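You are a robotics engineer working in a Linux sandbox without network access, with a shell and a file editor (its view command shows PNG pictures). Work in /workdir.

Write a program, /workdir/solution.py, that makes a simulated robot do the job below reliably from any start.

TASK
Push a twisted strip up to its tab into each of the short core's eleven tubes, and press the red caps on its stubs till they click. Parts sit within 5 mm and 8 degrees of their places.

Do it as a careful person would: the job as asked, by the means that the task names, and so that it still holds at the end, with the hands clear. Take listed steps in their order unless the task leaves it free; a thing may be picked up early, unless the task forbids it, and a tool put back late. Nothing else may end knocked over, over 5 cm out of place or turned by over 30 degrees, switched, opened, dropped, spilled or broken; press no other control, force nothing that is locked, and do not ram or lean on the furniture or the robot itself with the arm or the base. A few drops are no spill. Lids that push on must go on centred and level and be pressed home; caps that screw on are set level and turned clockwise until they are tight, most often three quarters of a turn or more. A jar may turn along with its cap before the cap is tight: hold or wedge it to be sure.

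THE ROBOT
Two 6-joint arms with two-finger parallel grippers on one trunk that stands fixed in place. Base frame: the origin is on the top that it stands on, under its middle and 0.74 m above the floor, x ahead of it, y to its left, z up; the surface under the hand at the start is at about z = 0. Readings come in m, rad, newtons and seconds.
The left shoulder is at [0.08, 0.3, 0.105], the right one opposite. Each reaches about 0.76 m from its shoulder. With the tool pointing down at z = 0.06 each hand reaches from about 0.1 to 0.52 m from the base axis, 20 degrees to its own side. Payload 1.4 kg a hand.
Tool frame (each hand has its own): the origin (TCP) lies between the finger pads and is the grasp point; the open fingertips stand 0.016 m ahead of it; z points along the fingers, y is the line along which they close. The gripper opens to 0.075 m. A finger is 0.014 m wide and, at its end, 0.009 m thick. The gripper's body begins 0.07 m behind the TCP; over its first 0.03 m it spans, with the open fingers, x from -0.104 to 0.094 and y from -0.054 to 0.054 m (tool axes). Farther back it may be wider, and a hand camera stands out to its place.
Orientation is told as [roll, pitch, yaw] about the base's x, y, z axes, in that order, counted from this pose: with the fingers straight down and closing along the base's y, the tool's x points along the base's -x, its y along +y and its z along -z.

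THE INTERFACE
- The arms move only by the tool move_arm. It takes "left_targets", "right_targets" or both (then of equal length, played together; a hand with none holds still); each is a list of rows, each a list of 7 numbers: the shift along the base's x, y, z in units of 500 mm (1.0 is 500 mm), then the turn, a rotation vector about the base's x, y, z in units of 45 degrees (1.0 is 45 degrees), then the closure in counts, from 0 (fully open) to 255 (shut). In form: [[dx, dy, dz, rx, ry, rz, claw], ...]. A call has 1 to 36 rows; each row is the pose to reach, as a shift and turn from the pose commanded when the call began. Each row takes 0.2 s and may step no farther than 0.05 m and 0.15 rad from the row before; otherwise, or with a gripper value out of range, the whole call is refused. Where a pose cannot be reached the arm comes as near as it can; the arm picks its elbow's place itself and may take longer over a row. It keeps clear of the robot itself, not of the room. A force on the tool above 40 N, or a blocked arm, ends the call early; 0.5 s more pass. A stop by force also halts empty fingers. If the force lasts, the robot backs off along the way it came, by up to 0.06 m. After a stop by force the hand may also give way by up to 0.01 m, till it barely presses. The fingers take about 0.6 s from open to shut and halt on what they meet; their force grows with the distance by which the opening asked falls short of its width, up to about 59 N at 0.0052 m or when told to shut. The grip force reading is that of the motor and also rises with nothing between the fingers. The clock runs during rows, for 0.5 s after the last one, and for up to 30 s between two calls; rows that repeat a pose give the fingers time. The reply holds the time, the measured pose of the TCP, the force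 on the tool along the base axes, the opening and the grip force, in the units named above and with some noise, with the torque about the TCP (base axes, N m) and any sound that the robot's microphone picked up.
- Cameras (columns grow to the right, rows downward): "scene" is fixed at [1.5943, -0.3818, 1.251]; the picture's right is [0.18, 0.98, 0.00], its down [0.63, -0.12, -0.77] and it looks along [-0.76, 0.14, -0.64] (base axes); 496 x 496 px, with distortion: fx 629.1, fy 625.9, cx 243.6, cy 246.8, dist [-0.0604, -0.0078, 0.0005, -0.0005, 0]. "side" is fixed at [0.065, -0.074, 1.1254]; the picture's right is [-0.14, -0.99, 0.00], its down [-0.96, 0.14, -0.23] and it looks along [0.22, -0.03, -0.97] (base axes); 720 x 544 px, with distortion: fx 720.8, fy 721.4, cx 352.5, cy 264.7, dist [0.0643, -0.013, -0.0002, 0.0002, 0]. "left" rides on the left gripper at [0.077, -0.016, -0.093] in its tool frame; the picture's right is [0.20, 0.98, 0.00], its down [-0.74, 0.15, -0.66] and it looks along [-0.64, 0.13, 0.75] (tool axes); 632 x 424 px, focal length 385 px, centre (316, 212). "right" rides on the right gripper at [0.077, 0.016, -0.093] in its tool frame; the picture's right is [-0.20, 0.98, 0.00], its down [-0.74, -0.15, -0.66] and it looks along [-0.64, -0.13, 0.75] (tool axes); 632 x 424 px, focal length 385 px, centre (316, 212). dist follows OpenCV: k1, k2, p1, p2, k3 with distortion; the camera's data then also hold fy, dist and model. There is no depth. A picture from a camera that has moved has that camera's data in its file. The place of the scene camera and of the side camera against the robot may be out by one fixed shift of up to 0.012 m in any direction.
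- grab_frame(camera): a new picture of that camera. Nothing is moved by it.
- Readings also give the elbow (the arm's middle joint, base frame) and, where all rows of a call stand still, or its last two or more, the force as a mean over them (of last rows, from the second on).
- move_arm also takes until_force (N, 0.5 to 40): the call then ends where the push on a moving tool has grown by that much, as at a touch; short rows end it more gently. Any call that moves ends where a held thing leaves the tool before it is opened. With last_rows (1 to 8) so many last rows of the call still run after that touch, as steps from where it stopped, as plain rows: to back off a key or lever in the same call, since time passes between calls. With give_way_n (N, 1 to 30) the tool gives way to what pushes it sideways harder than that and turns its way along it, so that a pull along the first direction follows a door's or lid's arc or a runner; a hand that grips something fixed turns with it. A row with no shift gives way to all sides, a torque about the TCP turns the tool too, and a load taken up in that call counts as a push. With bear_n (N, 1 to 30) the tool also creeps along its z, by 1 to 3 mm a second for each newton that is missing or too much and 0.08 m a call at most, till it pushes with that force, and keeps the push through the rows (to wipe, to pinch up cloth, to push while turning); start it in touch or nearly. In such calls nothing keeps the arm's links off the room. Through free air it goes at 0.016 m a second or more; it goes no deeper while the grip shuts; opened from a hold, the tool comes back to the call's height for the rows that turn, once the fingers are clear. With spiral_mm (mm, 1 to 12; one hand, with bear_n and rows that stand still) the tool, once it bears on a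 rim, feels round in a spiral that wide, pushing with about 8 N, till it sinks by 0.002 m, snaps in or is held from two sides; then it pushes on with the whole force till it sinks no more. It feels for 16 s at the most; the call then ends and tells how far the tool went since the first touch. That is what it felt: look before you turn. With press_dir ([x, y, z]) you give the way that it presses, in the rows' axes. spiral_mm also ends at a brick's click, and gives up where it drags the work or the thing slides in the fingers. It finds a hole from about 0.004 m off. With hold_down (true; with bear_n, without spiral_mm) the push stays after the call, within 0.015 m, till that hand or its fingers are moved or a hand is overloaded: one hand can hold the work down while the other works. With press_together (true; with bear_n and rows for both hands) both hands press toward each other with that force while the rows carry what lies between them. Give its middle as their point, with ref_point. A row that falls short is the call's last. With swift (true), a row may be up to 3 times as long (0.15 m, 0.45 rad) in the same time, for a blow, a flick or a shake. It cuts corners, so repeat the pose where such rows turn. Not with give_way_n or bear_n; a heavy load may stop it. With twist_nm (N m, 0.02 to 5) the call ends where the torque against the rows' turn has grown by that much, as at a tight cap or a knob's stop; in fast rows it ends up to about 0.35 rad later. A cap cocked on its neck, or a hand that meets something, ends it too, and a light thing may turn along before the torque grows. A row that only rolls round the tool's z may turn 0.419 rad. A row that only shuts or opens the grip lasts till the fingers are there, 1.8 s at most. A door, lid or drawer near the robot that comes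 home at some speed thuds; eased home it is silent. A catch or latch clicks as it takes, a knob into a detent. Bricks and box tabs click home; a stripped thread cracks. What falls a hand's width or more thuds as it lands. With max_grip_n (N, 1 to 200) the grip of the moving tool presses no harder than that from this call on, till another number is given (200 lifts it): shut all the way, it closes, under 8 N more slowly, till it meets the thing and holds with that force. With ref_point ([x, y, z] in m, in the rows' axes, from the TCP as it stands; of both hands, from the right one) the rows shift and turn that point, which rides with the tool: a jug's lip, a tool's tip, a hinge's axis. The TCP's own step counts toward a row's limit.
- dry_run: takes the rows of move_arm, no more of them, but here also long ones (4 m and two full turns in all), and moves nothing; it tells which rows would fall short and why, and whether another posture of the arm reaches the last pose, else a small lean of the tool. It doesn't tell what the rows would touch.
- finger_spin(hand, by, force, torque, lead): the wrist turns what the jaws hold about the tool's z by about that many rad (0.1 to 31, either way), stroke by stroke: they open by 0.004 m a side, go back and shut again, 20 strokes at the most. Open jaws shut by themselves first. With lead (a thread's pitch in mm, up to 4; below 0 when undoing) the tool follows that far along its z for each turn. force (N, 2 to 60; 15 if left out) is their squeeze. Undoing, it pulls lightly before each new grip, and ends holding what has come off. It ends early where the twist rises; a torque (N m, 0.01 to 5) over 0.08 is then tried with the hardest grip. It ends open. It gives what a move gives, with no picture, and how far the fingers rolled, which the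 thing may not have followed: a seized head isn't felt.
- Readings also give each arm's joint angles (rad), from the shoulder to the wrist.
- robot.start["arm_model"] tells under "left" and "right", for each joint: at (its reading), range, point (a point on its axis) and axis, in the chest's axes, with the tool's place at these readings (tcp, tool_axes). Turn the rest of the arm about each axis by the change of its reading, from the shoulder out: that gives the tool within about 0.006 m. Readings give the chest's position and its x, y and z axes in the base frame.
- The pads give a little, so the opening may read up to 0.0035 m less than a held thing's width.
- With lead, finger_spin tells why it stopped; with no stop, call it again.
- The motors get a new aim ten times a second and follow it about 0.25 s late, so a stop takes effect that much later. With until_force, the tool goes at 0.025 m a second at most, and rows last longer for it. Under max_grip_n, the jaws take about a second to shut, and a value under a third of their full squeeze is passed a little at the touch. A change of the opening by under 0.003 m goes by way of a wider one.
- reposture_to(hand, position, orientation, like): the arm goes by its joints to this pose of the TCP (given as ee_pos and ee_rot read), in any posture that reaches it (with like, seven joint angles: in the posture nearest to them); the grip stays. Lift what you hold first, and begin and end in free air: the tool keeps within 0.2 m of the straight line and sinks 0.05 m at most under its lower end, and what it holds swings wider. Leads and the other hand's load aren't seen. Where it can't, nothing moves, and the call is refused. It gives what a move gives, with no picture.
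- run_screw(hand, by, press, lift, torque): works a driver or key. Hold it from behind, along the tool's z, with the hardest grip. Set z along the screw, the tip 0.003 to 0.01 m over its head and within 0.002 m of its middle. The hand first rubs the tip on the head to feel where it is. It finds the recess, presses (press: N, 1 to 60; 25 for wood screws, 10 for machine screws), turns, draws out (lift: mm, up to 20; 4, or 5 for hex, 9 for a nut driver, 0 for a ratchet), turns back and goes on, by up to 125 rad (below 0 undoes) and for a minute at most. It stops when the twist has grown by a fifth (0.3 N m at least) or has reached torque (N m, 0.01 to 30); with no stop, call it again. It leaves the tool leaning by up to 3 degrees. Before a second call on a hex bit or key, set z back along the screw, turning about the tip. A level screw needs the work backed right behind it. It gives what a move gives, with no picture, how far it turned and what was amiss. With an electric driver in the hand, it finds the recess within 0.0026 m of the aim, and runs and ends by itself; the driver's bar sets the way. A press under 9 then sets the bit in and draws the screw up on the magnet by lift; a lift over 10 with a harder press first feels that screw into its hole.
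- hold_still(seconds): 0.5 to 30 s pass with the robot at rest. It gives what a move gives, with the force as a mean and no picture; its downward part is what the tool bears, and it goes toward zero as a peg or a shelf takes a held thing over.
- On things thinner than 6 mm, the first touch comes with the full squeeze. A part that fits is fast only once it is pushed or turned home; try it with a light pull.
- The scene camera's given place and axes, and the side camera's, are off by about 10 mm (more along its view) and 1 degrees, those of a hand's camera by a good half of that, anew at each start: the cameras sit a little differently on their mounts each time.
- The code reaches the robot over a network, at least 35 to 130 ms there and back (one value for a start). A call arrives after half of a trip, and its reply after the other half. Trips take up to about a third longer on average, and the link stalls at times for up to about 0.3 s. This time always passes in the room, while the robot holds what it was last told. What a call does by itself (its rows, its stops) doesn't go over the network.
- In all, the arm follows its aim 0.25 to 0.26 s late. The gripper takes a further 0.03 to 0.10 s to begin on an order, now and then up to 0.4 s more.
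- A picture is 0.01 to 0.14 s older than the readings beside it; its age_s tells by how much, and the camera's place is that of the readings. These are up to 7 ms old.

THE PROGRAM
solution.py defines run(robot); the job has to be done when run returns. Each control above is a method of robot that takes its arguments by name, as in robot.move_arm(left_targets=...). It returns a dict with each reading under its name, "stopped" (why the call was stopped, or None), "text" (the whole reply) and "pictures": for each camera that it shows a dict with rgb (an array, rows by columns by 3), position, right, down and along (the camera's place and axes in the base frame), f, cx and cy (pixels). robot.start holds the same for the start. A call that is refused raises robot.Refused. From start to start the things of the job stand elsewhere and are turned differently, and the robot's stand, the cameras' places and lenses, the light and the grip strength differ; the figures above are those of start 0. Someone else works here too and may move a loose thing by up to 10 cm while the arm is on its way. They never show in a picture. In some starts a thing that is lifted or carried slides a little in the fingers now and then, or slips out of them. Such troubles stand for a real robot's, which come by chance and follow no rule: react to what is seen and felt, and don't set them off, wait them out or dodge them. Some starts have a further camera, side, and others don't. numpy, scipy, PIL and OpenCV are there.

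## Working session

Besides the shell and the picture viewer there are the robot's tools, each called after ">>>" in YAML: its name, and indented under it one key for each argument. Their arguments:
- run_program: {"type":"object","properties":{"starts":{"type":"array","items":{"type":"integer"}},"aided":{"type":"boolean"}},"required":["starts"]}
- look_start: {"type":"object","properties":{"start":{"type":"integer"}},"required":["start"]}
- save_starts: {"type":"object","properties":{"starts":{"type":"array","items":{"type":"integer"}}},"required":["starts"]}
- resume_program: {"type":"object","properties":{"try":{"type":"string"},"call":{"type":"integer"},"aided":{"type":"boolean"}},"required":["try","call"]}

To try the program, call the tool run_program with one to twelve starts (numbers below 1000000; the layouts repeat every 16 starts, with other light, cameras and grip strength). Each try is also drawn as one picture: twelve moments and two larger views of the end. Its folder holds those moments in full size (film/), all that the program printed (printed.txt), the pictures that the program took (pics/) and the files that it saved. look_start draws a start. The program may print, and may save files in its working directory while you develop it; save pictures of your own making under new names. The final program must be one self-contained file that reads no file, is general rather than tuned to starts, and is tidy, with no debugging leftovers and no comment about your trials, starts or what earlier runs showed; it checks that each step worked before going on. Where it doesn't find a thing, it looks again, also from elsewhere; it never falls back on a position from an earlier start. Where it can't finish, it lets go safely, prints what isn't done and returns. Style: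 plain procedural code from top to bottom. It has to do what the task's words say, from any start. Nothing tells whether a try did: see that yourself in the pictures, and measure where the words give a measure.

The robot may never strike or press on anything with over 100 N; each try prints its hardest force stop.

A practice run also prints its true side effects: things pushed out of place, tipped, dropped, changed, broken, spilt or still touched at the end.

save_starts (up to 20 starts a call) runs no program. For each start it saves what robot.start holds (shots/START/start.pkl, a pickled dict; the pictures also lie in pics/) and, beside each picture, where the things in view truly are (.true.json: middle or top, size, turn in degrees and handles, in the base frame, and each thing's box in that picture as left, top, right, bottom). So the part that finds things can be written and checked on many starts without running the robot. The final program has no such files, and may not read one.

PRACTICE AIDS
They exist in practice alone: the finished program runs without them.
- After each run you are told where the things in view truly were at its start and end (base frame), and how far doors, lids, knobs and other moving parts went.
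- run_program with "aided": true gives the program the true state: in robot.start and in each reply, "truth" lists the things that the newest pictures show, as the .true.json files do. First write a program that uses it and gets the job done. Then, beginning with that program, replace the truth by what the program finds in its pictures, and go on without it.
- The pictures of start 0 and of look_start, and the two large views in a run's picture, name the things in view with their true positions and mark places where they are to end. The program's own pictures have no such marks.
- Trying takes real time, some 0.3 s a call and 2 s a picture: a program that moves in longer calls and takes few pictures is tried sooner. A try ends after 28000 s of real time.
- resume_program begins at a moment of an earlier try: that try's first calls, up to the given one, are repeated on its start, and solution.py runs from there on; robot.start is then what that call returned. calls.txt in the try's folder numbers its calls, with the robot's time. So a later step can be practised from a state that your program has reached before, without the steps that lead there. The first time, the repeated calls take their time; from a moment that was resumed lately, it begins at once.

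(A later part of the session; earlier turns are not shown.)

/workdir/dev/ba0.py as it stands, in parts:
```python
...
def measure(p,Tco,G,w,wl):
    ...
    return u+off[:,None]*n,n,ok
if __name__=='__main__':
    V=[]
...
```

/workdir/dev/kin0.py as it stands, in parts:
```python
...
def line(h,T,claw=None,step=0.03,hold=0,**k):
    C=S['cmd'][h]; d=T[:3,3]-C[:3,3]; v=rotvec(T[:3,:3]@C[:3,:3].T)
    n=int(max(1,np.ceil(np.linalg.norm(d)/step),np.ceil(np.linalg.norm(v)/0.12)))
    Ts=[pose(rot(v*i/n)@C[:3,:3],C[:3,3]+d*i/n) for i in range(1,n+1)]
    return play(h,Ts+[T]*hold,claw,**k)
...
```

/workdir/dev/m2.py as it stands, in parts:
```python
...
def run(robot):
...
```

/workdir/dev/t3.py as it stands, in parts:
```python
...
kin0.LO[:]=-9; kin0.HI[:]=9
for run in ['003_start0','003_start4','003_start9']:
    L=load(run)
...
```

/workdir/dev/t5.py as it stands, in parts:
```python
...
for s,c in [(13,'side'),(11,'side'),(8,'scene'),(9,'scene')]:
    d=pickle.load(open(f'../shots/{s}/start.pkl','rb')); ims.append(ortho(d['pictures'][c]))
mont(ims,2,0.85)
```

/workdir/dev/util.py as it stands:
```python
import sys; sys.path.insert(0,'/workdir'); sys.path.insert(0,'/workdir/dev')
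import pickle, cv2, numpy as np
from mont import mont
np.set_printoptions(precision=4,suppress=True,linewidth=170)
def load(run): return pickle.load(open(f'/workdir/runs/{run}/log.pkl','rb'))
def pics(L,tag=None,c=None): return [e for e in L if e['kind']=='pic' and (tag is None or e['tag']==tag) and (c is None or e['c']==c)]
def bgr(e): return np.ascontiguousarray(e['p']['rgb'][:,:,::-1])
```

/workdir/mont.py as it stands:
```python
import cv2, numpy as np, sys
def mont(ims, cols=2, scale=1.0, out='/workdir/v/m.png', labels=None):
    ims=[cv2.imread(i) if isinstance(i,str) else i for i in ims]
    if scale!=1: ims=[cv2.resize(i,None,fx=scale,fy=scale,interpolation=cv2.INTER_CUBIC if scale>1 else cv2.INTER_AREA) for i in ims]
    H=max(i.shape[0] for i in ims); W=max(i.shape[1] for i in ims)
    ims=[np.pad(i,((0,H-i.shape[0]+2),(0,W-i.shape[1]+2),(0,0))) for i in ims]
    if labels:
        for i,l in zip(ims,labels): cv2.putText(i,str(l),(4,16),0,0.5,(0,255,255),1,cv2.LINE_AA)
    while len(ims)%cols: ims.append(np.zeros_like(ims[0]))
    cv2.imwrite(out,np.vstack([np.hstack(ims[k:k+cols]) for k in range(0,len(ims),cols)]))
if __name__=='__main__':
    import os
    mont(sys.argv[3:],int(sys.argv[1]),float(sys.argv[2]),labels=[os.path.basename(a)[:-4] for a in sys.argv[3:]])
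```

View /workdir/v/m.png

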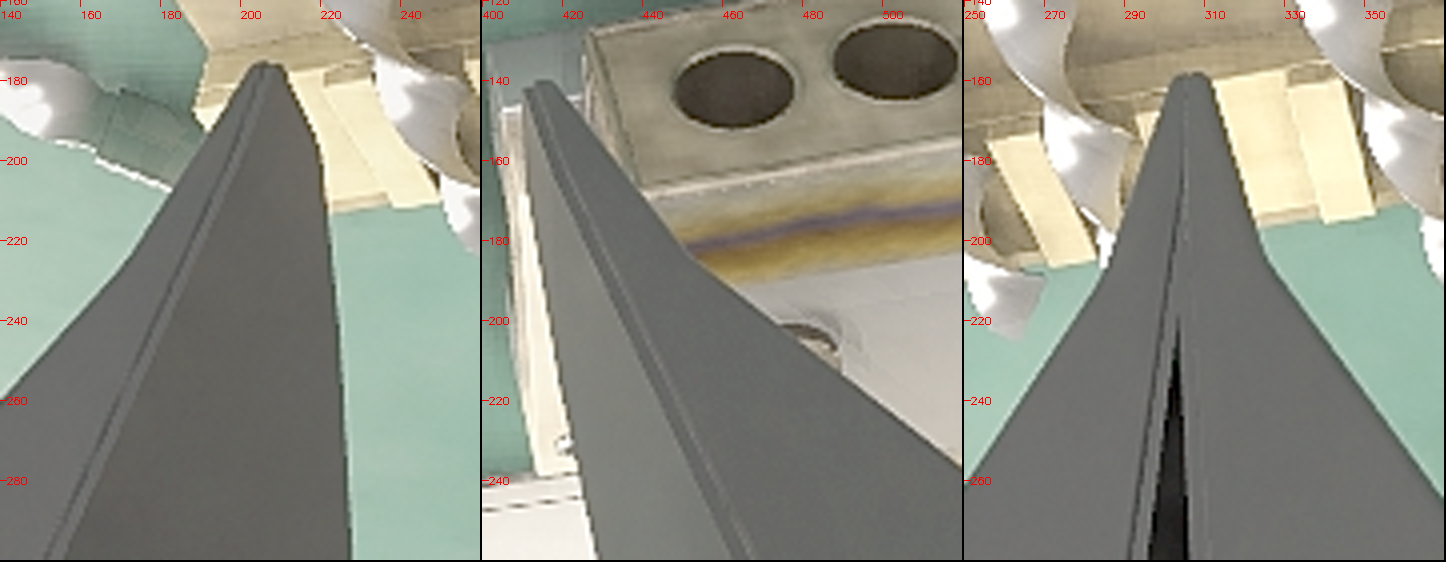

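```bash
cd /workdir/dev; cat > p1_base.py <<'EOF'
"""Push eleven twisted strips into the short core's tubes, then press the red caps onto its stubs.

The hand cameras calibrate both arms on the core and map the loose parts. One hand holds a strip
by its tab while the other hand's camera guides it into the tube.
"""
import itertools

import cv2
import numpy as np
from scipy.ndimage import map_coordinates
from scipy.spatial import cKDTree
from scipy.spatial.transform import Rotation

HANDS = ("left", "right")
SIDE = {"left": 1.0, "right": -1.0}
OTHER = {"left": "right", "right": "left"}
EX, EY, EZ = np.eye(3)
DOWN = np.diag([-1.0, 1.0, -1.0])
DEG = np.pi / 180

# The arm: link lengths, the forearm's bend, the tool's offset from the roll axis, joint ranges.
UPPER, FORE, BEND, WRIST, TOOL, CRANK = 0.264, 0.2522, 0.2402, 0.074, 0.166, 0.0443
Q_LOW = np.array([-2.0, -1.535, 0.035, -1.535, -1.535, -2.059])
Q_HIGH = np.array([2.0, 2.059, 3.054, 1.535, 1.535, 2.059])
FULL_OPENING = 0.075

# The core. Its frame lies in the middle mouth, with x along the tubes and z up.
TUBES, TUBE_PITCH, TUBE_RADIUS, TUBE_Z = 11, 0.028, 0.0105, 0.045
MOUTHS = np.outer(5 - np.arange(TUBES), EY) * TUBE_PITCH
LABEL = (0.0476, 0.0778, -0.0901, -0.0198, 0.0214)

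# All that the program knows: readings, commands, calibration and the map of the parts.
W = {}


# ---------------------------------------------------------------- geometry

def rot(v):
    return cv2.Rodrigues(np.asarray(v, float))[0]


def rotvec(R):
    return Rotation.from_matrix(R).as_rotvec()


def pose(R=np.eye(3), p=(0, 0, 0)):
    T = np.eye(4)
    T[:3, :3], T[:3, 3] = R, p
    return T


def inv(T):
    return pose(T[:3, :3].T, -T[:3, :3].T @ T[:3, 3])


def apply(T, X):
    return np.asarray(X) @ T[:3, :3].T + T[:3, 3]


def nudge(T, x):
    """T moved by a shift and a turn that are given in its own axes."""
    return T @ pose(rot(x[3:6]), x[:3])


def gap(A, B):
    """The shift and turn, in A's axes, that lead from A to B."""
    D = inv(A) @ B
    return np.r_[D[:3, 3], rotvec(D[:3, :3])]


def shifted(T, d):
    return pose(T[:3, :3], T[:3, 3] + d)


def unit(v):
    return v / (np.linalg.norm(v, axis=-1, keepdims=True) + 1e-12)


def heading(T):
    return np.arctan2(T[1, 0], T[0, 0])


def wrap(a, period=2 * np.pi):
    return (a + period / 2) % period - period / 2


# ---------------------------------------------------------------- kinematics

def arm_chain(h, q):
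    """The tool's pose, and the shoulder, elbow, pitch joint and wrist centre."""
    pitch = q[1] + q[2] + q[3]
    angles = np.array([q[1], q[1] + q[2] - BEND, pitch])
    lengths = np.array([UPPER, FORE, WRIST])
    out = 0.02 + np.r_[0, np.cumsum(lengths * np.sin(angles))]
    up = 0.105 + np.r_[0, np.cumsum(lengths * np.cos(angles))]
    joints = np.c_[0.06 + out * np.cos(q[0]), 0.3 * SIDE[h] + out * np.sin(q[0]), up]
    R = rot(EZ * q[0]) @ rot(EY * pitch) @ rot(EX * q[4]) @ rot(EZ * q[5])
    return pose(R, joints[3] + R @ (CRANK, 0, TOOL)), joints


def fk(h, q):
    return arm_chain(h, q)[0]


def ik(h, T):
    """Joint angles for a tool pose, whatever their ranges; None where it is too far."""
    R = T[:3, :3]
    w = T[:3, 3] - R @ (CRANK, 0, TOOL) - (0.06, 0.3 * SIDE[h], 0.105)
    turn = np.arctan2(w[1], w[0])
    M = rot(-EZ * turn) @ R
    pitch = np.arctan2(M[0, 2], M[2, 2]) % (2 * np.pi)
    out = np.hypot(w[0], w[1]) - 0.02 - WRIST * np.sin(pitch)
    up = w[2] - WRIST * np.cos(pitch)
    c = (out ** 2 + up ** 2 - UPPER ** 2 - FORE ** 2) / (2 * UPPER * FORE)
    if abs(c) >= 1:
        return None
    elbow = np.arccos(c)
    lean = np.arctan2(out, up) - np.arctan2(FORE * np.sin(elbow), UPPER + FORE * np.cos(elbow))
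    return np.array([turn, lean, elbow + BEND, pitch - lean - elbow - BEND,
                     -np.arcsin(np.clip(M[1, 2], -1, 1)), np.arctan2(M[1, 0], M[1, 1])])


def read_pose(h):
    r = W["reply"]
    return pose(Rotation.from_euler("xyz", r[h + "_ee_rot"]).as_matrix() @ DOWN, r[h + "_ee_pos"])


def given_pose(picture):
    u, _, vt = np.linalg.svd(np.c_[picture["right"], picture["down"], picture["along"]])
    return pose(u @ vt, picture["position"])


# ---------------------------------------------------------------- calibration
# Unknowns: for each arm six joint offsets and six errors of its camera's mount; the core's x, y, yaw.

def offsets(h, x=None):
    k = 12 * HANDS.index(h)
    return (W["cal"] if x is None else x)[k:k + 6]


def mount(h, x=None):
    k = 12 * HANDS.index(h) + 6
    return nudge(W["mount"][h], (W["cal"] if x is None else x)[k:k + 6])


def camera_pose(h, q, x=None):
    return fk(h, q + offsets(h, x)) @ mount(h, x)


def core_pose(x=None):
    cx, cy, yaw = (W["cal"] if x is None else x)[24:]
    return pose(rot(EZ * yaw), (cx, cy, TUBE_Z))


def start_calibration(start):
    arm = np.r_[np.array([0.7, 1.2, 1.0, 1.5, 1.6, 1.6]) * DEG, 0.004, 0.004, 0.008, [0.5 * DEG] * 3]
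    W["mount"] = {h: inv(read_pose(h)) @ given_pose(start["pictures"][h]) for h in HANDS}
    W["cal"] = np.r_[np.zeros(24), 0.35, 0.0, 0.0]
    W["cov"] = np.diag(np.r_[arm, arm, 0.3, 0.3, 0.3] ** 2)


def slopes(f, x):
    return np.array([(f(x + 1e-6 * e) - f(x - 1e-6 * e)) / 2e-6 for e in np.eye(len(x))]).T


def learn(residual, noise):
    """An iterated Kalman update of the calibration from a residual that should be zero."""
    x = W["cal"]
    for _ in range(3):
        J = slopes(residual, x)
        gain = W["cov"] @ J.T @ np.linalg.inv(J @ W["cov"] @ J.T + noise)
        x = W["cal"] - gain @ (residual(x) + J @ (W["cal"] - x))
    keep = np.eye(len(x)) - gain @ J
    W["cal"], W["cov"] = x, keep @ W["cov"] @ keep.T + gain @ noise @ gain.T


def joint_play(view, T):
    """The covariance that the joints' play gives to a pose T measured in this view."""
    h, q = view["hand"], view["q"]
    seen = inv(camera_pose(h, q)) @ T
    J = slopes(lambda d: gap(T, camera_pose(h, q + d) @ seen), np.zeros(6))
    return J @ np.diag((np.array([0.2, 0.1, 0.1, 0.15, 0.2, 0.2]) * DEG) ** 2) @ J.T
EOF
cat > p2_see.py <<'EOF'


# ---------------------------------------------------------------- pictures

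def make_view(h, picture, opening):
    q = ik(h, given_pose(picture) @ inv(W["mount"][h]))
    rgb = cv2.GaussianBlur(picture["rgb"].astype(np.float32), (0, 0), 0.7)
    return {"hand": h, "q": q, "T": camera_pose(h, q), "rgb": rgb, "grey": rgb.mean(2),
            "f": picture["f"], "centre": np.array([picture["cx"], picture["cy"]]),
            "opening": opening, "free": np.ones(rgb.shape[:2], np.float32)}


def project(view, X, T=np.eye(4)):
    Y = apply(inv(view["T"]) @ T, X)
    return Y[..., :2] / np.maximum(Y[..., 2:], 0.01) * view["f"] + view["centre"]


def on_plane(view, uv, z):
    """Where the rays through pixels meet the level plane at height z."""
    uv = np.asarray(uv, float)
    rays = np.concatenate([(uv - view["centre"]) / view["f"], np.ones(uv.shape[:-1] + (1,))], -1)
    rays = rays @ view["T"][:3, :3].T
    return view["T"][:3, 3] + rays * (z - view["T"][2, 3]) / np.minimum(rays[..., 2:], -1e-3)


def sample(image, uv):
    """Values between pixels; zero outside the picture."""
    flat = np.clip(uv, -9, 9999).reshape(-1, 2).astype(np.float32)
    rows = np.resize(flat, (len(flat) // 1024 + 1, 1024, 2))
    values = cv2.remap(image, rows, None, cv2.INTER_LINEAR).reshape((-1,) + image.shape[2:])
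    return values[:len(flat)].reshape(uv.shape[:-1] + image.shape[2:])


def edge_normals(view, T, X, along, outward):
    """Pixels of edge points, and the normals there that point to the side of `outward`."""
    uv = project(view, X, T)
    n = unit(project(view, X + 1e-4 * along, T) - uv)[:, ::-1] * (1, -1)
    return uv, n * np.sign(np.sum(n * (project(view, X + 1e-4 * outward, T) - uv), 1))[:, None]


def find_edges(image, uv, n, reach):
    """How far along each normal the image rises most steeply, and by how much a pixel."""
    s = np.arange(-reach - 0.5, reach + 0.6, 0.25)
    values = sample(image, uv[:, None] + s[:, None] * n[:, None])
    rise, s = values[:, 4:] - values[:, :-4], s[2:-2]
    if rise.ndim == 3:
        rise = np.linalg.norm(rise, axis=2)
    best = np.argmax(rise * np.exp(-0.5 * (s / reach) ** 2), 1)
    strength = rise[np.arange(len(best)), best]
    weight = np.clip(rise - 0.5 * strength[:, None], 0, None) * (abs(s - s[best, None]) < 1.6) + 1e-9
    return weight @ s / weight.sum(1), strength


def edge_slopes(view, T, X, n):
    """How edge points move along their normals, in pixels, as T is nudged."""
    C = inv(view["T"]) @ T
    Y = apply(C, X)
    pull = np.c_[n, -np.sum(n * Y[:, :2], 1) / Y[:, 2]] * view["f"] / Y[:, 2:] @ C[:3, :3]
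    return np.c_[pull, np.cross(X, pull)]


def fit_outline(views, T, measure, cov, reaches, prior=None):
    """Fit a pose to edges. measure(view, T, reach) gives points, normals, misses and weights.

    A seventh unknown is the swelling of outlines by blur. Returns the pose, what the pictures
    alone tell about it (an information matrix) and the share of edge points that agree.
    """
    prior = T if prior is None else prior
    stiffness = np.zeros((7, 7))
    stiffness[:6, :6], stiffness[6, 6] = np.linalg.inv(cov), 1 / 0.3 ** 2
    swell, info, agree = 0.0, np.zeros((7, 7)), 0.0
    for reach in reaches:
        found = [(view,) + measure(view, T, reach) for view in views]
        J = np.vstack([np.c_[edge_slopes(v, T, X, n), np.ones(len(X))] for v, X, n, _, _ in found])
        miss = np.concatenate([f[3] for f in found]) - swell
        trust = np.concatenate([f[4] for f in found])
        x = np.zeros(7)
        for scale in (0.5, 0.3, 0.2):
            weight = trust / (1 + ((miss - J @ x) / (0.2 + scale * reach)) ** 2) ** 2
            info = J.T @ (J * weight[:, None])
            pull = J.T @ (weight * miss) - stiffness @ np.r_[gap(prior, T), swell]
            x = np.linalg.solve(info + stiffness, pull)
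        agree = np.sum((abs(miss - J @ x) < 0.8) & (trust > 0)) / max(len(miss), 20)
        T, swell = nudge(T, x), swell + x[6]
    info = info[:6, :6] - np.outer(info[:6, 6], info[6, :6]) / (info[6, 6] + stiffness[6, 6])
    return T, info, agree


# ---------------------------------------------------------------- the core

def core_edges():
    """Points on the mouths and round the label: place, direction, and the way to the bright side."""
    a = np.arange(28) * 2 * np.pi / 28
    ring = np.tile(np.c_[0 * a, np.cos(a), np.sin(a)], (TUBES, 1))
    X, along, bright = [np.repeat(MOUTHS, 28, 0) + TUBE_RADIUS * ring], [np.cross(EX, ring)], [ring]
    x0, x1, y0, y1, z = LABEL
    corners = np.array([(x0, y0, z), (x1, y0, z), (x1, y1, z), (x0, y1, z)])
    for p, q in zip(corners, np.roll(corners, -1, 0)):
        s = np.linspace(0.08, 0.92, int(np.linalg.norm(q - p) / 0.0025))[:, None]
        X.append(p + s * (q - p))
        along.append(0 * s + unit(q - p))
        bright.append(0 * s + np.cross(EZ, unit(q - p)))
    return np.vstack(X), np.vstack(along), np.vstack(bright)


def measure_core(view, T, reach):
    X, along, bright = core_edges()
    uv, n = edge_normals(view, T, X, along, bright)
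    use = sample(view["free"], uv) > 0.99
    use[:28 * TUBES] &= np.repeat(~W["filled"], 28)
    miss, strength = find_edges(view["grey"], uv[use], n[use], reach)
    return X[use], n[use], miss, np.clip(strength / 2 - 0.7, 0, 1)


def dark_ovals(view):
    """Middle and longer axis, in pixels, of all that looks like a tube's mouth."""
    ovals = []
    for level in np.geomspace(130, 10, 26):
        outlines = cv2.findContours((view["grey"] < level).astype(np.uint8), cv2.RETR_LIST,
                                    cv2.CHAIN_APPROX_NONE)[0]
        for c in outlines:
            if not 20 < len(c) < 300 or cv2.contourArea(c, True) > -35:
                continue
            middle, (a, b), angle = cv2.fitEllipse(c)
            if not 0 < b < 4 * a or any(np.hypot(*(o[:2] - middle)) < a / 2 for o in ovals):
                continue
            radii = np.hypot(*((c[:, 0] - middle) @ rot(EZ * angle * DEG)[:2, :2] / (a / 2, b / 2)).T)
            if np.std(radii) * a / 2 < 0.5 + 0.01 * a and abs(radii.mean() - 1) < 0.03:
                ovals.append(np.array([*middle, b]))
    return np.array(ovals).reshape(-1, 3)


def row_of_mouths(view):
    """Pixels and places of the longest evenly spaced row of mouths, from left to right."""
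    ovals = dark_ovals(view)
    X = on_plane(view, ovals[:, :2], TUBE_Z)
    size = ovals[:, 2] * apply(inv(view["T"]), X)[:, 2] / view["f"]
    keep = (size > 0.013) & (size < 0.034)
    uv, X, best = ovals[keep, :2], X[keep], []
    for i, j in itertools.permutations(range(len(X)), 2):
        d = X[j] - X[i]
        if abs(np.linalg.norm(d) - TUBE_PITCH) > 0.01 or d[1] > -abs(d[0]):
            continue
        row = [i, j]
        while len(row) <= TUBES:
            off = np.linalg.norm(X - (2 * X[row[-1]] - X[row[-2]]), axis=1)
            if off.min() > 0.005:
                break
            row.append(off.argmin())
        best = max(best, row, key=len)
    return uv[best], X[best]


def core_spread(view):
    """How far the core may seem out of place in this view, as a covariance."""
    T, h, q = core_pose(), view["hand"], view["q"]
    J = slopes(lambda x: gap(T, view["T"] @ inv(camera_pose(h, q, x)) @ core_pose(x)), W["cal"])
    return J @ W["cov"] @ J.T + joint_play(view, T)


def match_mouths(view):
    """The core's pose as the mouths' middles give it, or None if it's unclear which is which."""
    uv, X = row_of_mouths(view)
    if len(uv) < 5:
        return None
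    T, cov = core_pose(), core_spread(view)
    place = 5 - apply(inv(T), X)[:, 1] / TUBE_PITCH - np.arange(len(X))
    first = 0 if len(uv) == TUBES else int(round(place.mean()))
    if len(uv) != TUBES and (cov[1, 1] > 0.005 ** 2 or not 0 <= first <= TUBES - len(uv)):
        return None
    mouths, x = MOUTHS[first:first + len(uv)], np.zeros(6)
    for _ in range(6):
        J = slopes(lambda d: project(view, mouths, nudge(T, d)).ravel(), x)
        miss = (uv - project(view, mouths, nudge(T, x))).ravel() + J @ x
        x = np.linalg.solve(J.T @ J + np.linalg.inv(cov), J.T @ miss)
    return nudge(T, x)


def sight_core(view, afresh=False):
    """Find the core in a view, refine the calibration, and set the view's pose by the core."""
    guess = match_mouths(view) if afresh else core_pose()
    if guess is None:
        return False
    spread = 4 * core_spread(view)
    T, info, agree = fit_outline([view], guess, measure_core, spread, (5, 4, 3, 2, 1.5, 1.5), core_pose())
    noise = np.linalg.inv(info + np.eye(6)) + np.diag([0.0002] * 3 + [0.002] * 3) ** 2
    if agree < 0.35 or np.trace(noise[:3, :3]) > 0.003 ** 2:
        return False
    h, q, seen = view["hand"], view["q"], inv(view["T"]) @ T
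    learn(lambda x: gap(core_pose(x), camera_pose(h, q, x) @ seen), noise + joint_play(view, T))
    view["T"] = core_pose() @ inv(seen)
    return True
EOF
cat > t6.py <<'EOF'
from util import *
exec(open('p1_base.py').read()+open('p2_see.py').read())
def calib(run,verbose=True):
    s=int(run.split('start')[1]); st=pickle.load(open(f'../shots/{s}/start.pkl','rb'))
    W['reply']=st; start_calibration(st); W['filled']=np.zeros(11,bool)
    P=pics(load(run),'core'); todo=list(P); out=[]
    for rep in range(2):
        rest=[]
        for e in todo:
            v=make_view(e['c'],e['p'],0.075); T0=v['T']
            if sight_core(v,True):
                C=core_pose(); out.append((e,inv(v['T'])@C))
            else: rest.append(e)
        todo=rest
    res=np.array([gap(core_pose(),make_view(e['c'],e['p'],0)['T']@seen) for e,seen in out])
    sc=np.r_[[1000]*3,[57.3]*3]
    if verbose:
        print(run,len(out),'of',len(P),'core',W['cal'][24:],np.sqrt(np.diag(W['cov']))[24:],'rms',(res.std(0)*sc).round(2))
        for h in HANDS: k=12*HANDS.index(h); print('    ',(offsets(h)*57.3).round(1),(W['cal'][k+6:k+12]*sc).round(1),'sd',(np.sqrt(np.diag(W['cov']))[k:k+6]*57.3).round(1),(np.sqrt(np.diag(W['cov']))[k+6:k+12]*sc).round(1))
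    return dict(cal=W['cal'].copy(),mount=dict(W['mount']),cov=W['cov'].copy())
if __name__=='__main__':
    C={r:calib(r) for r in ['003_start0','003_start4','003_start9','004_start0','004_start1','004_start5','004_start12']}
    pickle.dump(C,open('cals.pkl','wb'))
EOF
time python3 t6.py
```

```text
003_start0 31 of 32 core [ 0.3624 -0.1094 -0.0114] [0.0007 0.001  0.0025] rms [0.6  0.56 0.77 0.12 0.12 0.1 ]
     [-0.1  0.2  0.3 -1.7  1.7 -1. ] [ 4.1  0.9 -7.6  0.1 -0.  -0.3] sd [0.1 0.2 0.3 0.2 0.1 0.5] [1.1 0.6 0.7 0.1 0.3 0.4]
     [-0.3  0.5 -0.8  0.8  1.7  1.7] [  2.9   3.4 -12.1  -0.2  -0.2  -0.1] sd [0.2 0.1 0.2 0.2 0.1 0.5] [1.1 0.7 0.6 0.1 0.3 0.4]
003_start4 32 of 32 core [ 0.3567 -0.0103 -0.0062] [0.0007 0.0008 0.0024] rms [0.7  0.54 0.37 0.09 0.07 0.12]
     [ 0.1  0.5 -0.3  0.7  1.4 -2. ] [ -0.5   1.6 -12.1   0.2   0.3   0.1] sd [0.1 0.2 0.3 0.2 0.1 0.5] [1.1 0.6 0.6 0.1 0.3 0.4]
     [-0.4  0.7 -0.2  1.6  1.4 -0.7] [-0.2 -4.1 -3.1  0.1 -0.3 -0.3] sd [0.1 0.2 0.3 0.2 0.1 0.5] [1.1 0.7 0.7 0.1 0.3 0.4]
003_start9 32 of 32 core [0.3558 0.1454 0.    ] [0.0007 0.0008 0.0024] rms [0.54 0.71 0.61 0.1  0.11 0.1 ]
     [-0.6  0.2 -0.2  0.9 -1.1  1.3] [ 1.6  5.3 -5.8 -0.1  0.3  0.3] sd [0.1 0.1 0.3 0.2 0.1 0.5] [1.1 0.8 0.7 0.1 0.3 0.4]
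     [ 0.7  1.  -0.6  1.   1.7 -0.5] [-1.5  7.8  5.4 -0.3 -0.2 -0.1] sd [0.1 0.2 0.3 0.2 0.2 0.5] [1.  0.6 0.9 0.1 0.3 0.4]
004_start0 6 of 12 core [ 0.3642 -0.1109 -0.0132] [0.0051 0.004  0.0132] rms [0.64 0.47 0.43 0.18 0.08 0.12]
     [-0.   0.4 -0.1 -1.8  1.9 -0.9] [ 3.5  0.2 -7.   0.2  0.1 -0.2] sd [0.7 0.4 0.5 0.3 0.2 0.5] [1.2 0.7 1.8 0.2 0.3 0.4]
     [0. 0. 0. 0. 0. 0.] [0. 0. 0. 0. 0. 0.] sd [0.7 1.2 1.  1.5 1.6 1.6] [4.  4.  8.  0.5 0.5 0.5]
004_start1 11 of 12 core [ 0.3618 -0.1024  0.0164] [0.0012 0.0015 0.0043] rms [1.21 0.76 0.33 0.08 0.14 0.2 ]
     [ 1.2  1.2 -0.   1.2  0.  -0.4] [-1.  -2.2  2.7  0.6  0.3  0.2] sd [0.2 0.3 0.4 0.4 0.2 0.5] [1.2 0.9 1.5 0.2 0.3 0.4]
     [ 0.9 -0.  -0.1 -1.1  0.3 -3.1] [  3.3   4.6 -10.    0.4   0.   -0.5] sd [0.2 0.2 0.3 0.3 0.2 0.5] [1.1 0.9 1.3 0.2 0.3 0.4]
004_start5 12 of 12 core [0.3206 0.0966 0.0057] [0.0011 0.0015 0.0037] rms [0.9  0.76 0.46 0.15 0.1  0.19]
     [ 0.   0.2 -0.4 -1.8 -1.8 -0.4] [-2.9  0.5  3.5 -0.1  0.1  0.2] sd [0.2 0.3 0.4 0.2 0.2 0.5] [1.1 1.  1.3 0.2 0.3 0.4]
     [ 0.2  0.5 -1.  -2.4 -0.5 -2.8] [-5.1  2.5 -8.9  0.2  0.  -0.1] sd [0.2 0.3 0.4 0.3 0.2 0.5] [1.2 0.8 1.5 0.2 0.3 0.4]
004_start12 10 of 12 core [ 0.3652  0.0443 -0.0044] [0.0013 0.0016 0.0041] rms [0.95 0.76 0.43 0.17 0.18 0.2 ]
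     [-0.1  0.2 -0.4 -1.3  0.8  4.1] [-7.1 -0.7  5.  -0.4 -0.4  0.5] sd [0.2 0.3 0.4 0.3 0.2 0.5] [1.2 1.2 1.5 0.2 0.3 0.4]
     [-0.3  0.9 -0.9 -0.3  0.  -1.7] [ 3.5  1.7 -1.1 -0.6  0.2 -0.2] sd [0.2 0.3 0.4 0.3 0.2 0.5] [1.2 0.9 1.5 0.2 0.3 0.4]
real	1m1.617s
user	0m57.711s
sys	0m3.096s
```

```bash
cd /workdir/dev; cat > t7.py <<'EOF'
from t6 import *
from scipy.optimize import least_squares
C=pickle.load(open('cals.pkl','rb'))
def use(run): W['cal']=C[run]['cal'].copy(); W['mount']=C[run]['mount']; W['cov']=C[run]['cov']; W['filled']=np.zeros(11,bool)
if __name__=='__main__':
    use('003_start0'); M=inv(mount('right'))
    def pj(X): Y=apply(M,X); return Y[:2]/Y[2]*385+[316,212]
    for name,obs in dict(A=[(1,.0376,420,141),(1,0,312,159),(-1,0,300,161),(-1,.0376,201,178)],B=[(1,.0376,452,185),(1,0,325.5,205),(-1,0,285,210),(-1,.0376,172,226)],D=[(1,.0376,413,141),(1,0,305.5,158.5),(-1,.0376,207,176)],C=[(1,.0376,589,290),(1,0,405,320)],Cc=[(1,.0376,608,323),(1,0,410,354),(-1,0,199,380)]).items():
        r=least_squares(lambda X:np.concatenate([pj([X[0],s*(X[1]+o),X[2]])-[u,v] for s,o,u,v in obs]),[0,0,0]); print(name,r.x*1000,abs(r.fun).max().round(1))
    use('004_start0'); W['cal'][12:24]=C['003_start0']['cal'][12:24]
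    ims=[]
    for k,pl in [(1,'xz'),(2,'yz')]:
        e=pics(load('004_start0'),'grip')[k]; v=make_view('right',e['p'],0); W['reply']=e['r']; T=fk('left',ik('left',read_pose('left'))+offsets('left'))
        s=0.0004; a,b=np.meshgrid(-0.14+np.arange(650)*s,-0.26+np.arange(740)*s)
        X=np.stack([a,0*a,b],-1) if pl=='xz' else np.stack([0*a-0.02,a+0.01,b],-1)
        im=(255*(sample(v['rgb'],project(v,X,T))[:,:,::-1]/255)**0.6).astype(np.uint8).copy()
        for k in range(0,650,50): cv2.line(im,(k,0),(k,740),(0,200,255) if k==350 else (140,90,0),1)
        for k in range(0,740,50): cv2.line(im,(0,k),(650,k),(0,200,255) if k==650 else (140,90,0),1)
        ims.append(im)
    mont(ims,2)
EOF
python3 t7.py
```

```text
A [ 7.5961  2.3657 11.2138] 1.0
B [  6.6569   6.6732 -13.6602] 1.6
D [ 7.8072  0.1451 11.6651] 0.8
C [  7.1641  23.7589 -56.1712] 4.8
Cc [  5.6995  23.4893 -63.9042] 9.1
```

View /workdir/v/m.png

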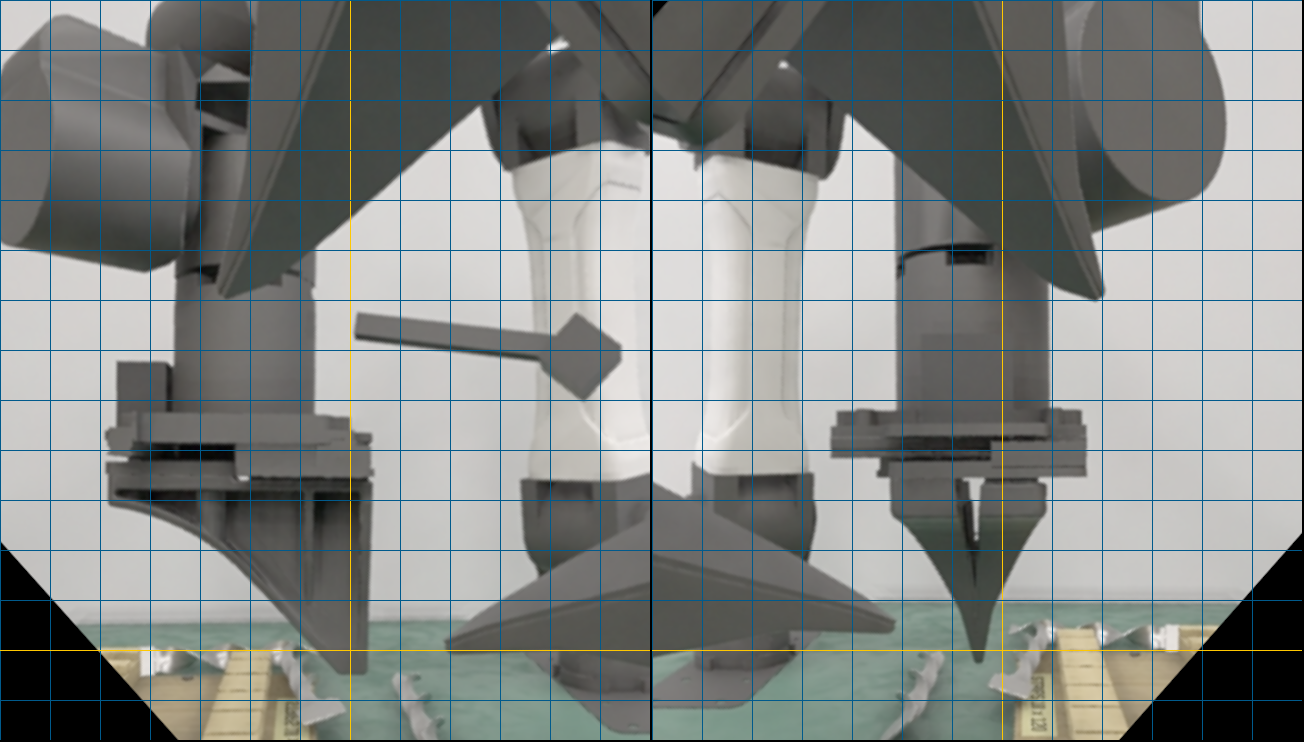

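```bash
cd /workdir/dev; cat > t8.py <<'EOF'
from t7 import *
def tpose(t):
    return pose(rot(EZ*t['yaw']*DEG),t['centre'])
if __name__=='__main__':
    c=[]
    for run in C:
        use(run)
        for e in pics(load(run)):
            if e['tag'] not in('core','top','open','closed'): continue
            if run=='004_start0' and e['c']=='right': continue
            v=make_view(e['c'],e['p'],0); sharp=np.percentile(abs(cv2.Laplacian(e['p']['rgb'][:,:,1],cv2.CV_32F)),99)
            for t in e['truth']:
                if t['name']!='tabbed strip' or t['centre'][2]>0.011: continue
                T=tpose(t); uv=project(v,[[-.075,0,0],[.075,0,0]],T); d=v['T'][:3,3]-T[:3,3]
                if uv.min()>5 and uv[:,0].max()<626 and uv[:,1].max()<150 and abs(unit(d)@T[:3,0])<0.3 and sharp>30: c.append((np.linalg.norm(d),run,v,T,t))
    c.sort(key=lambda a:a[0]); ims=[]; seen=set()
    for d,run,v,T,t in c:
        if tuple(t['centre']) in seen: continue
        seen.add(tuple(t['centre']))
        e=unit(np.cross(v['T'][:3,3]-T[:3,3],T[:3,0])); s=0.000125; a,b=np.meshgrid(-0.085+np.arange(1360)*s,-0.017+np.arange(272)*s)
        im=sample(v['rgb'],project(v,T[:3,3]+a[...,None]*T[:3,0]+b[...,None]*e))[:,:,::-1].astype(np.uint8).copy()
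        for k in range(40,1360,80): cv2.line(im,(k,0),(k,14 if k!=680 else 40),(0,200,255),1)
        print(run,round(d,3),t['tilt'],np.degrees(np.arctan2(e[2],e@T[:3,1])).round()); ims.append(im)
    mont(ims[:5],1)
EOF
python3 t8.py | head -5
```

```text
003_start9 0.219 132 47.0
003_start0 0.271 132 45.0
004_start5 0.288 132 40.0
003_start4 0.292 132 -10.0
003_start4 0.293 2 18.0
```

View /workdir/v/m.png

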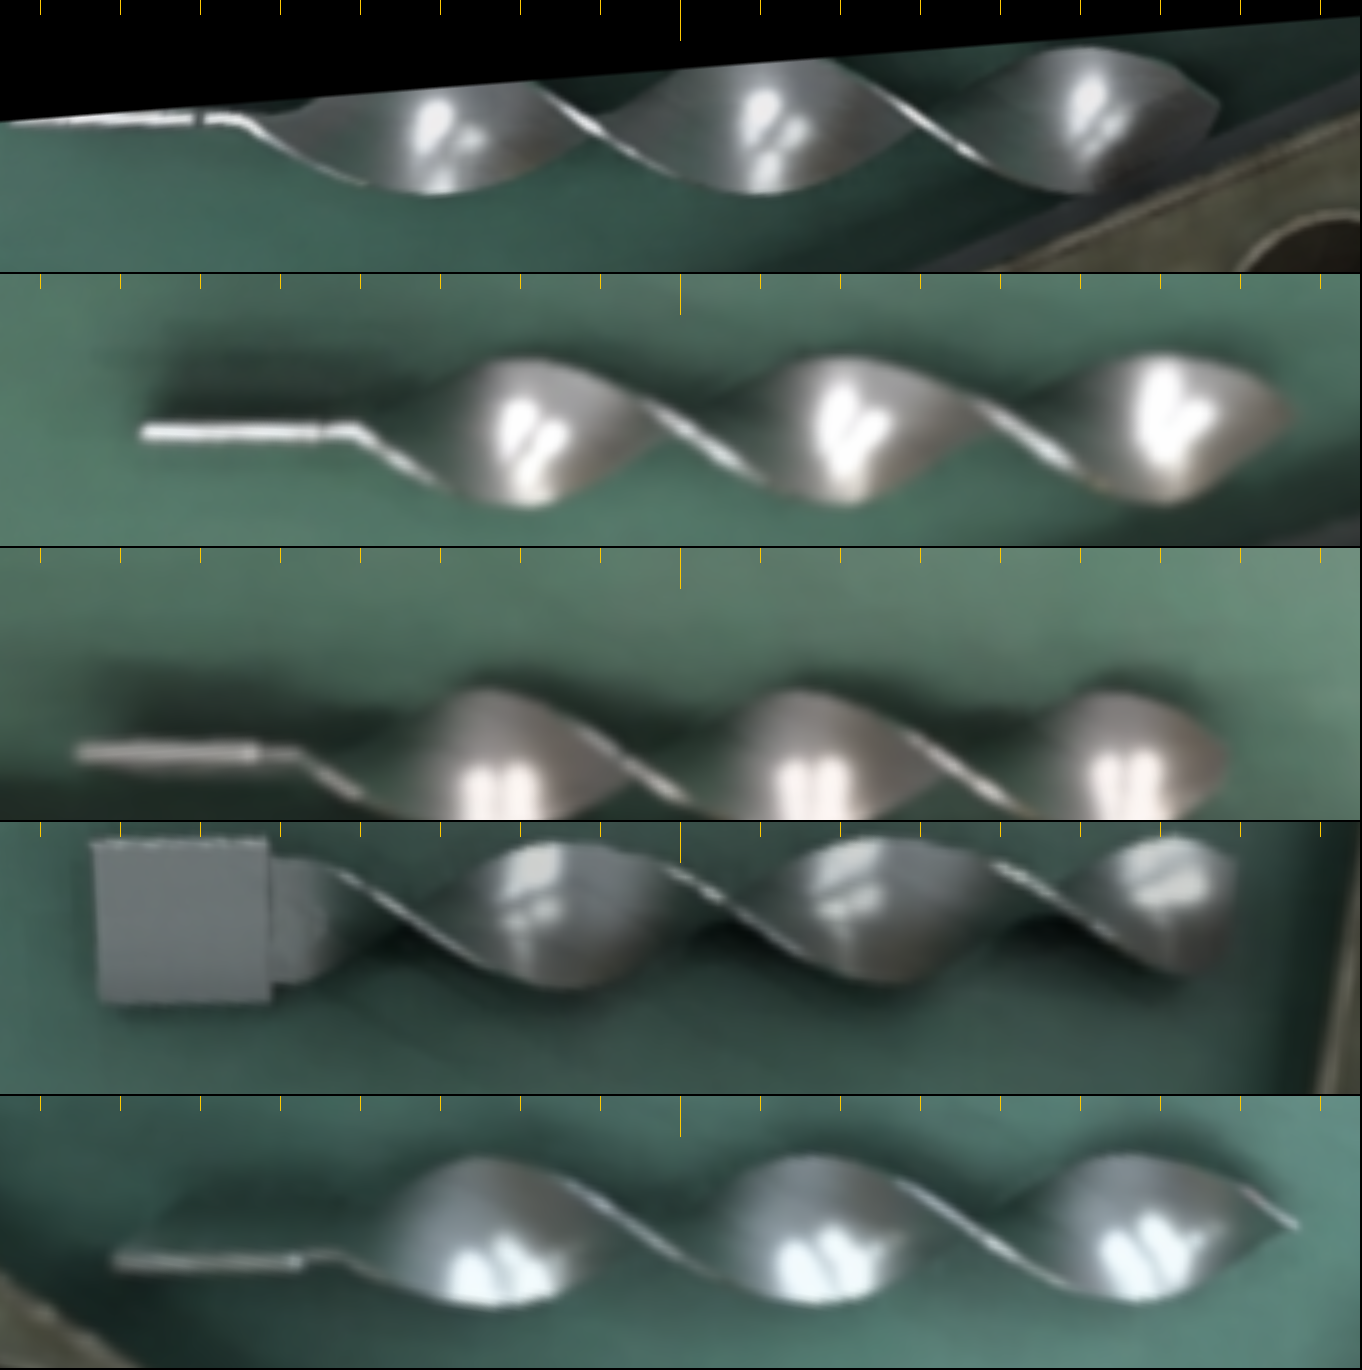

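```bash
cd /workdir/dev; cat > t9.py <<'EOF'
from t7 import *
# colour statistics: mat, label white, wood, metal
for run in C:
    use(run)
    for h in HANDS:
        mat=[];lab=[];wood=[];met=[];face=[]
        for e in pics(load(run),c=h):
            if e['tag'] not in('core','top'): continue
            v=make_view(h,e['p'],0); I=v['rgb']+1; L=np.log(I[...,[0,2]]/I[...,1:2])
            m=(L[...,0]<-0.2)&(L.sum(2)<-0.35)&(I[...,1]>50); mat.append(L[m][::50])
            m=(L[...,0]>-0.1)&(L[...,1]<-0.25)&(L[...,1]>-0.7)&(I[...,1]>120)&(I[...,0]<250); wood.append(L[m][::20])
            for dst,X in ((lab,[[0.035,y,0.021] for y in np.arange(-0.1,0.1,0.01)]),(face,[[0,y,0.015] for y in np.arange(-0.1,0.1,0.01)])):
                c=sample(I,project(v,np.array(X),core_pose())); c=c[(c[:,1]>60)&(c[:,1]<240)]; dst.append(np.log(c[:,[0,2]]/c[:,1:2]))
        f=lambda a:np.median(np.vstack(a),0)
        print(run,h,'mat',f(mat).round(2),np.vstack(mat).std(0).round(2),'top-mat',(f(lab)-f(mat)).round(2),'wood-top',(f(wood)-f(lab)).round(2),'face-top',(f(face)-f(lab)).round(2))
EOF
python3 t9.py
```

```text
003_start0 left mat [-0.31 -0.12] [0.03 0.01] top-mat [0.34 0.07] wood-top [ 0.07 -0.25] face-top [ 0.04 -0.14]
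003_start0 right mat [-0.29 -0.16] [0.03 0.01] top-mat [0.34 0.08] wood-top [ 0.08 -0.25] face-top [ 0.04 -0.15]
003_start4 left mat [-0.38 -0.1 ] [0.04 0.02] top-mat [0.34 0.08] wood-top [ 0.08 -0.25] face-top [ 0.04 -0.15]
003_start4 right mat [-0.41 -0.08] [0.04 0.01] top-mat [0.35 0.07] wood-top [ 0.09 -0.27] face-top [ 0.04 -0.14]
003_start9 left mat [-0.34 -0.09] [0.04 0.01] top-mat [0.33 0.07] wood-top [ 0.09 -0.28] face-top [ 0.04 -0.15]
003_start9 right mat [-0.37 -0.1 ] [0.03 0.01] top-mat [0.34 0.1 ] wood-top [ 0.09 -0.28] face-top [ 0.05 -0.18]
004_start0 left mat [-0.3  -0.12] [0.03 0.01] top-mat [0.32 0.07] wood-top [ 0.08 -0.25] face-top [ 0.04 -0.14]
004_start0 right mat [-0.27 -0.15] [0.03 0.01] top-mat [0.31 0.08] wood-top [ 0.08 -0.23] face-top [ 0.04 -0.17]
004_start1 left mat [-0.3  -0.09] [0.02 0.01] top-mat [0.33 0.06] wood-top [ 0.08 -0.25] face-top [ 0.03 -0.13]
004_start1 right mat [-0.34 -0.07] [0.03 0.01] top-mat [0.33 0.07] wood-top [ 0.09 -0.3 ] face-top [ 0.04 -0.14]
004_start5 left mat [-0.32 -0.11] [0.04 0.01] top-mat [0.31 0.07] wood-top [ 0.08 -0.25] face-top [ 0.04 -0.15]
004_start5 right mat [-0.27 -0.13] [0.03 0.01] top-mat [0.32 0.08] wood-top [ 0.08 -0.25] face-top [ 0.04 -0.16]
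004_start12 left mat [-0.24 -0.18] [0.03 0.01] top-mat [0.32 0.09] wood-top [ 0.07 -0.24] face-top [ 0.06 -0.17]
004_start12 right mat [-0.27 -0.14] [0.03 0.01] top-mat [0.32 0.08] wood-top [ 0.08 -0.24] face-top [ 0.05 -0.16]
```

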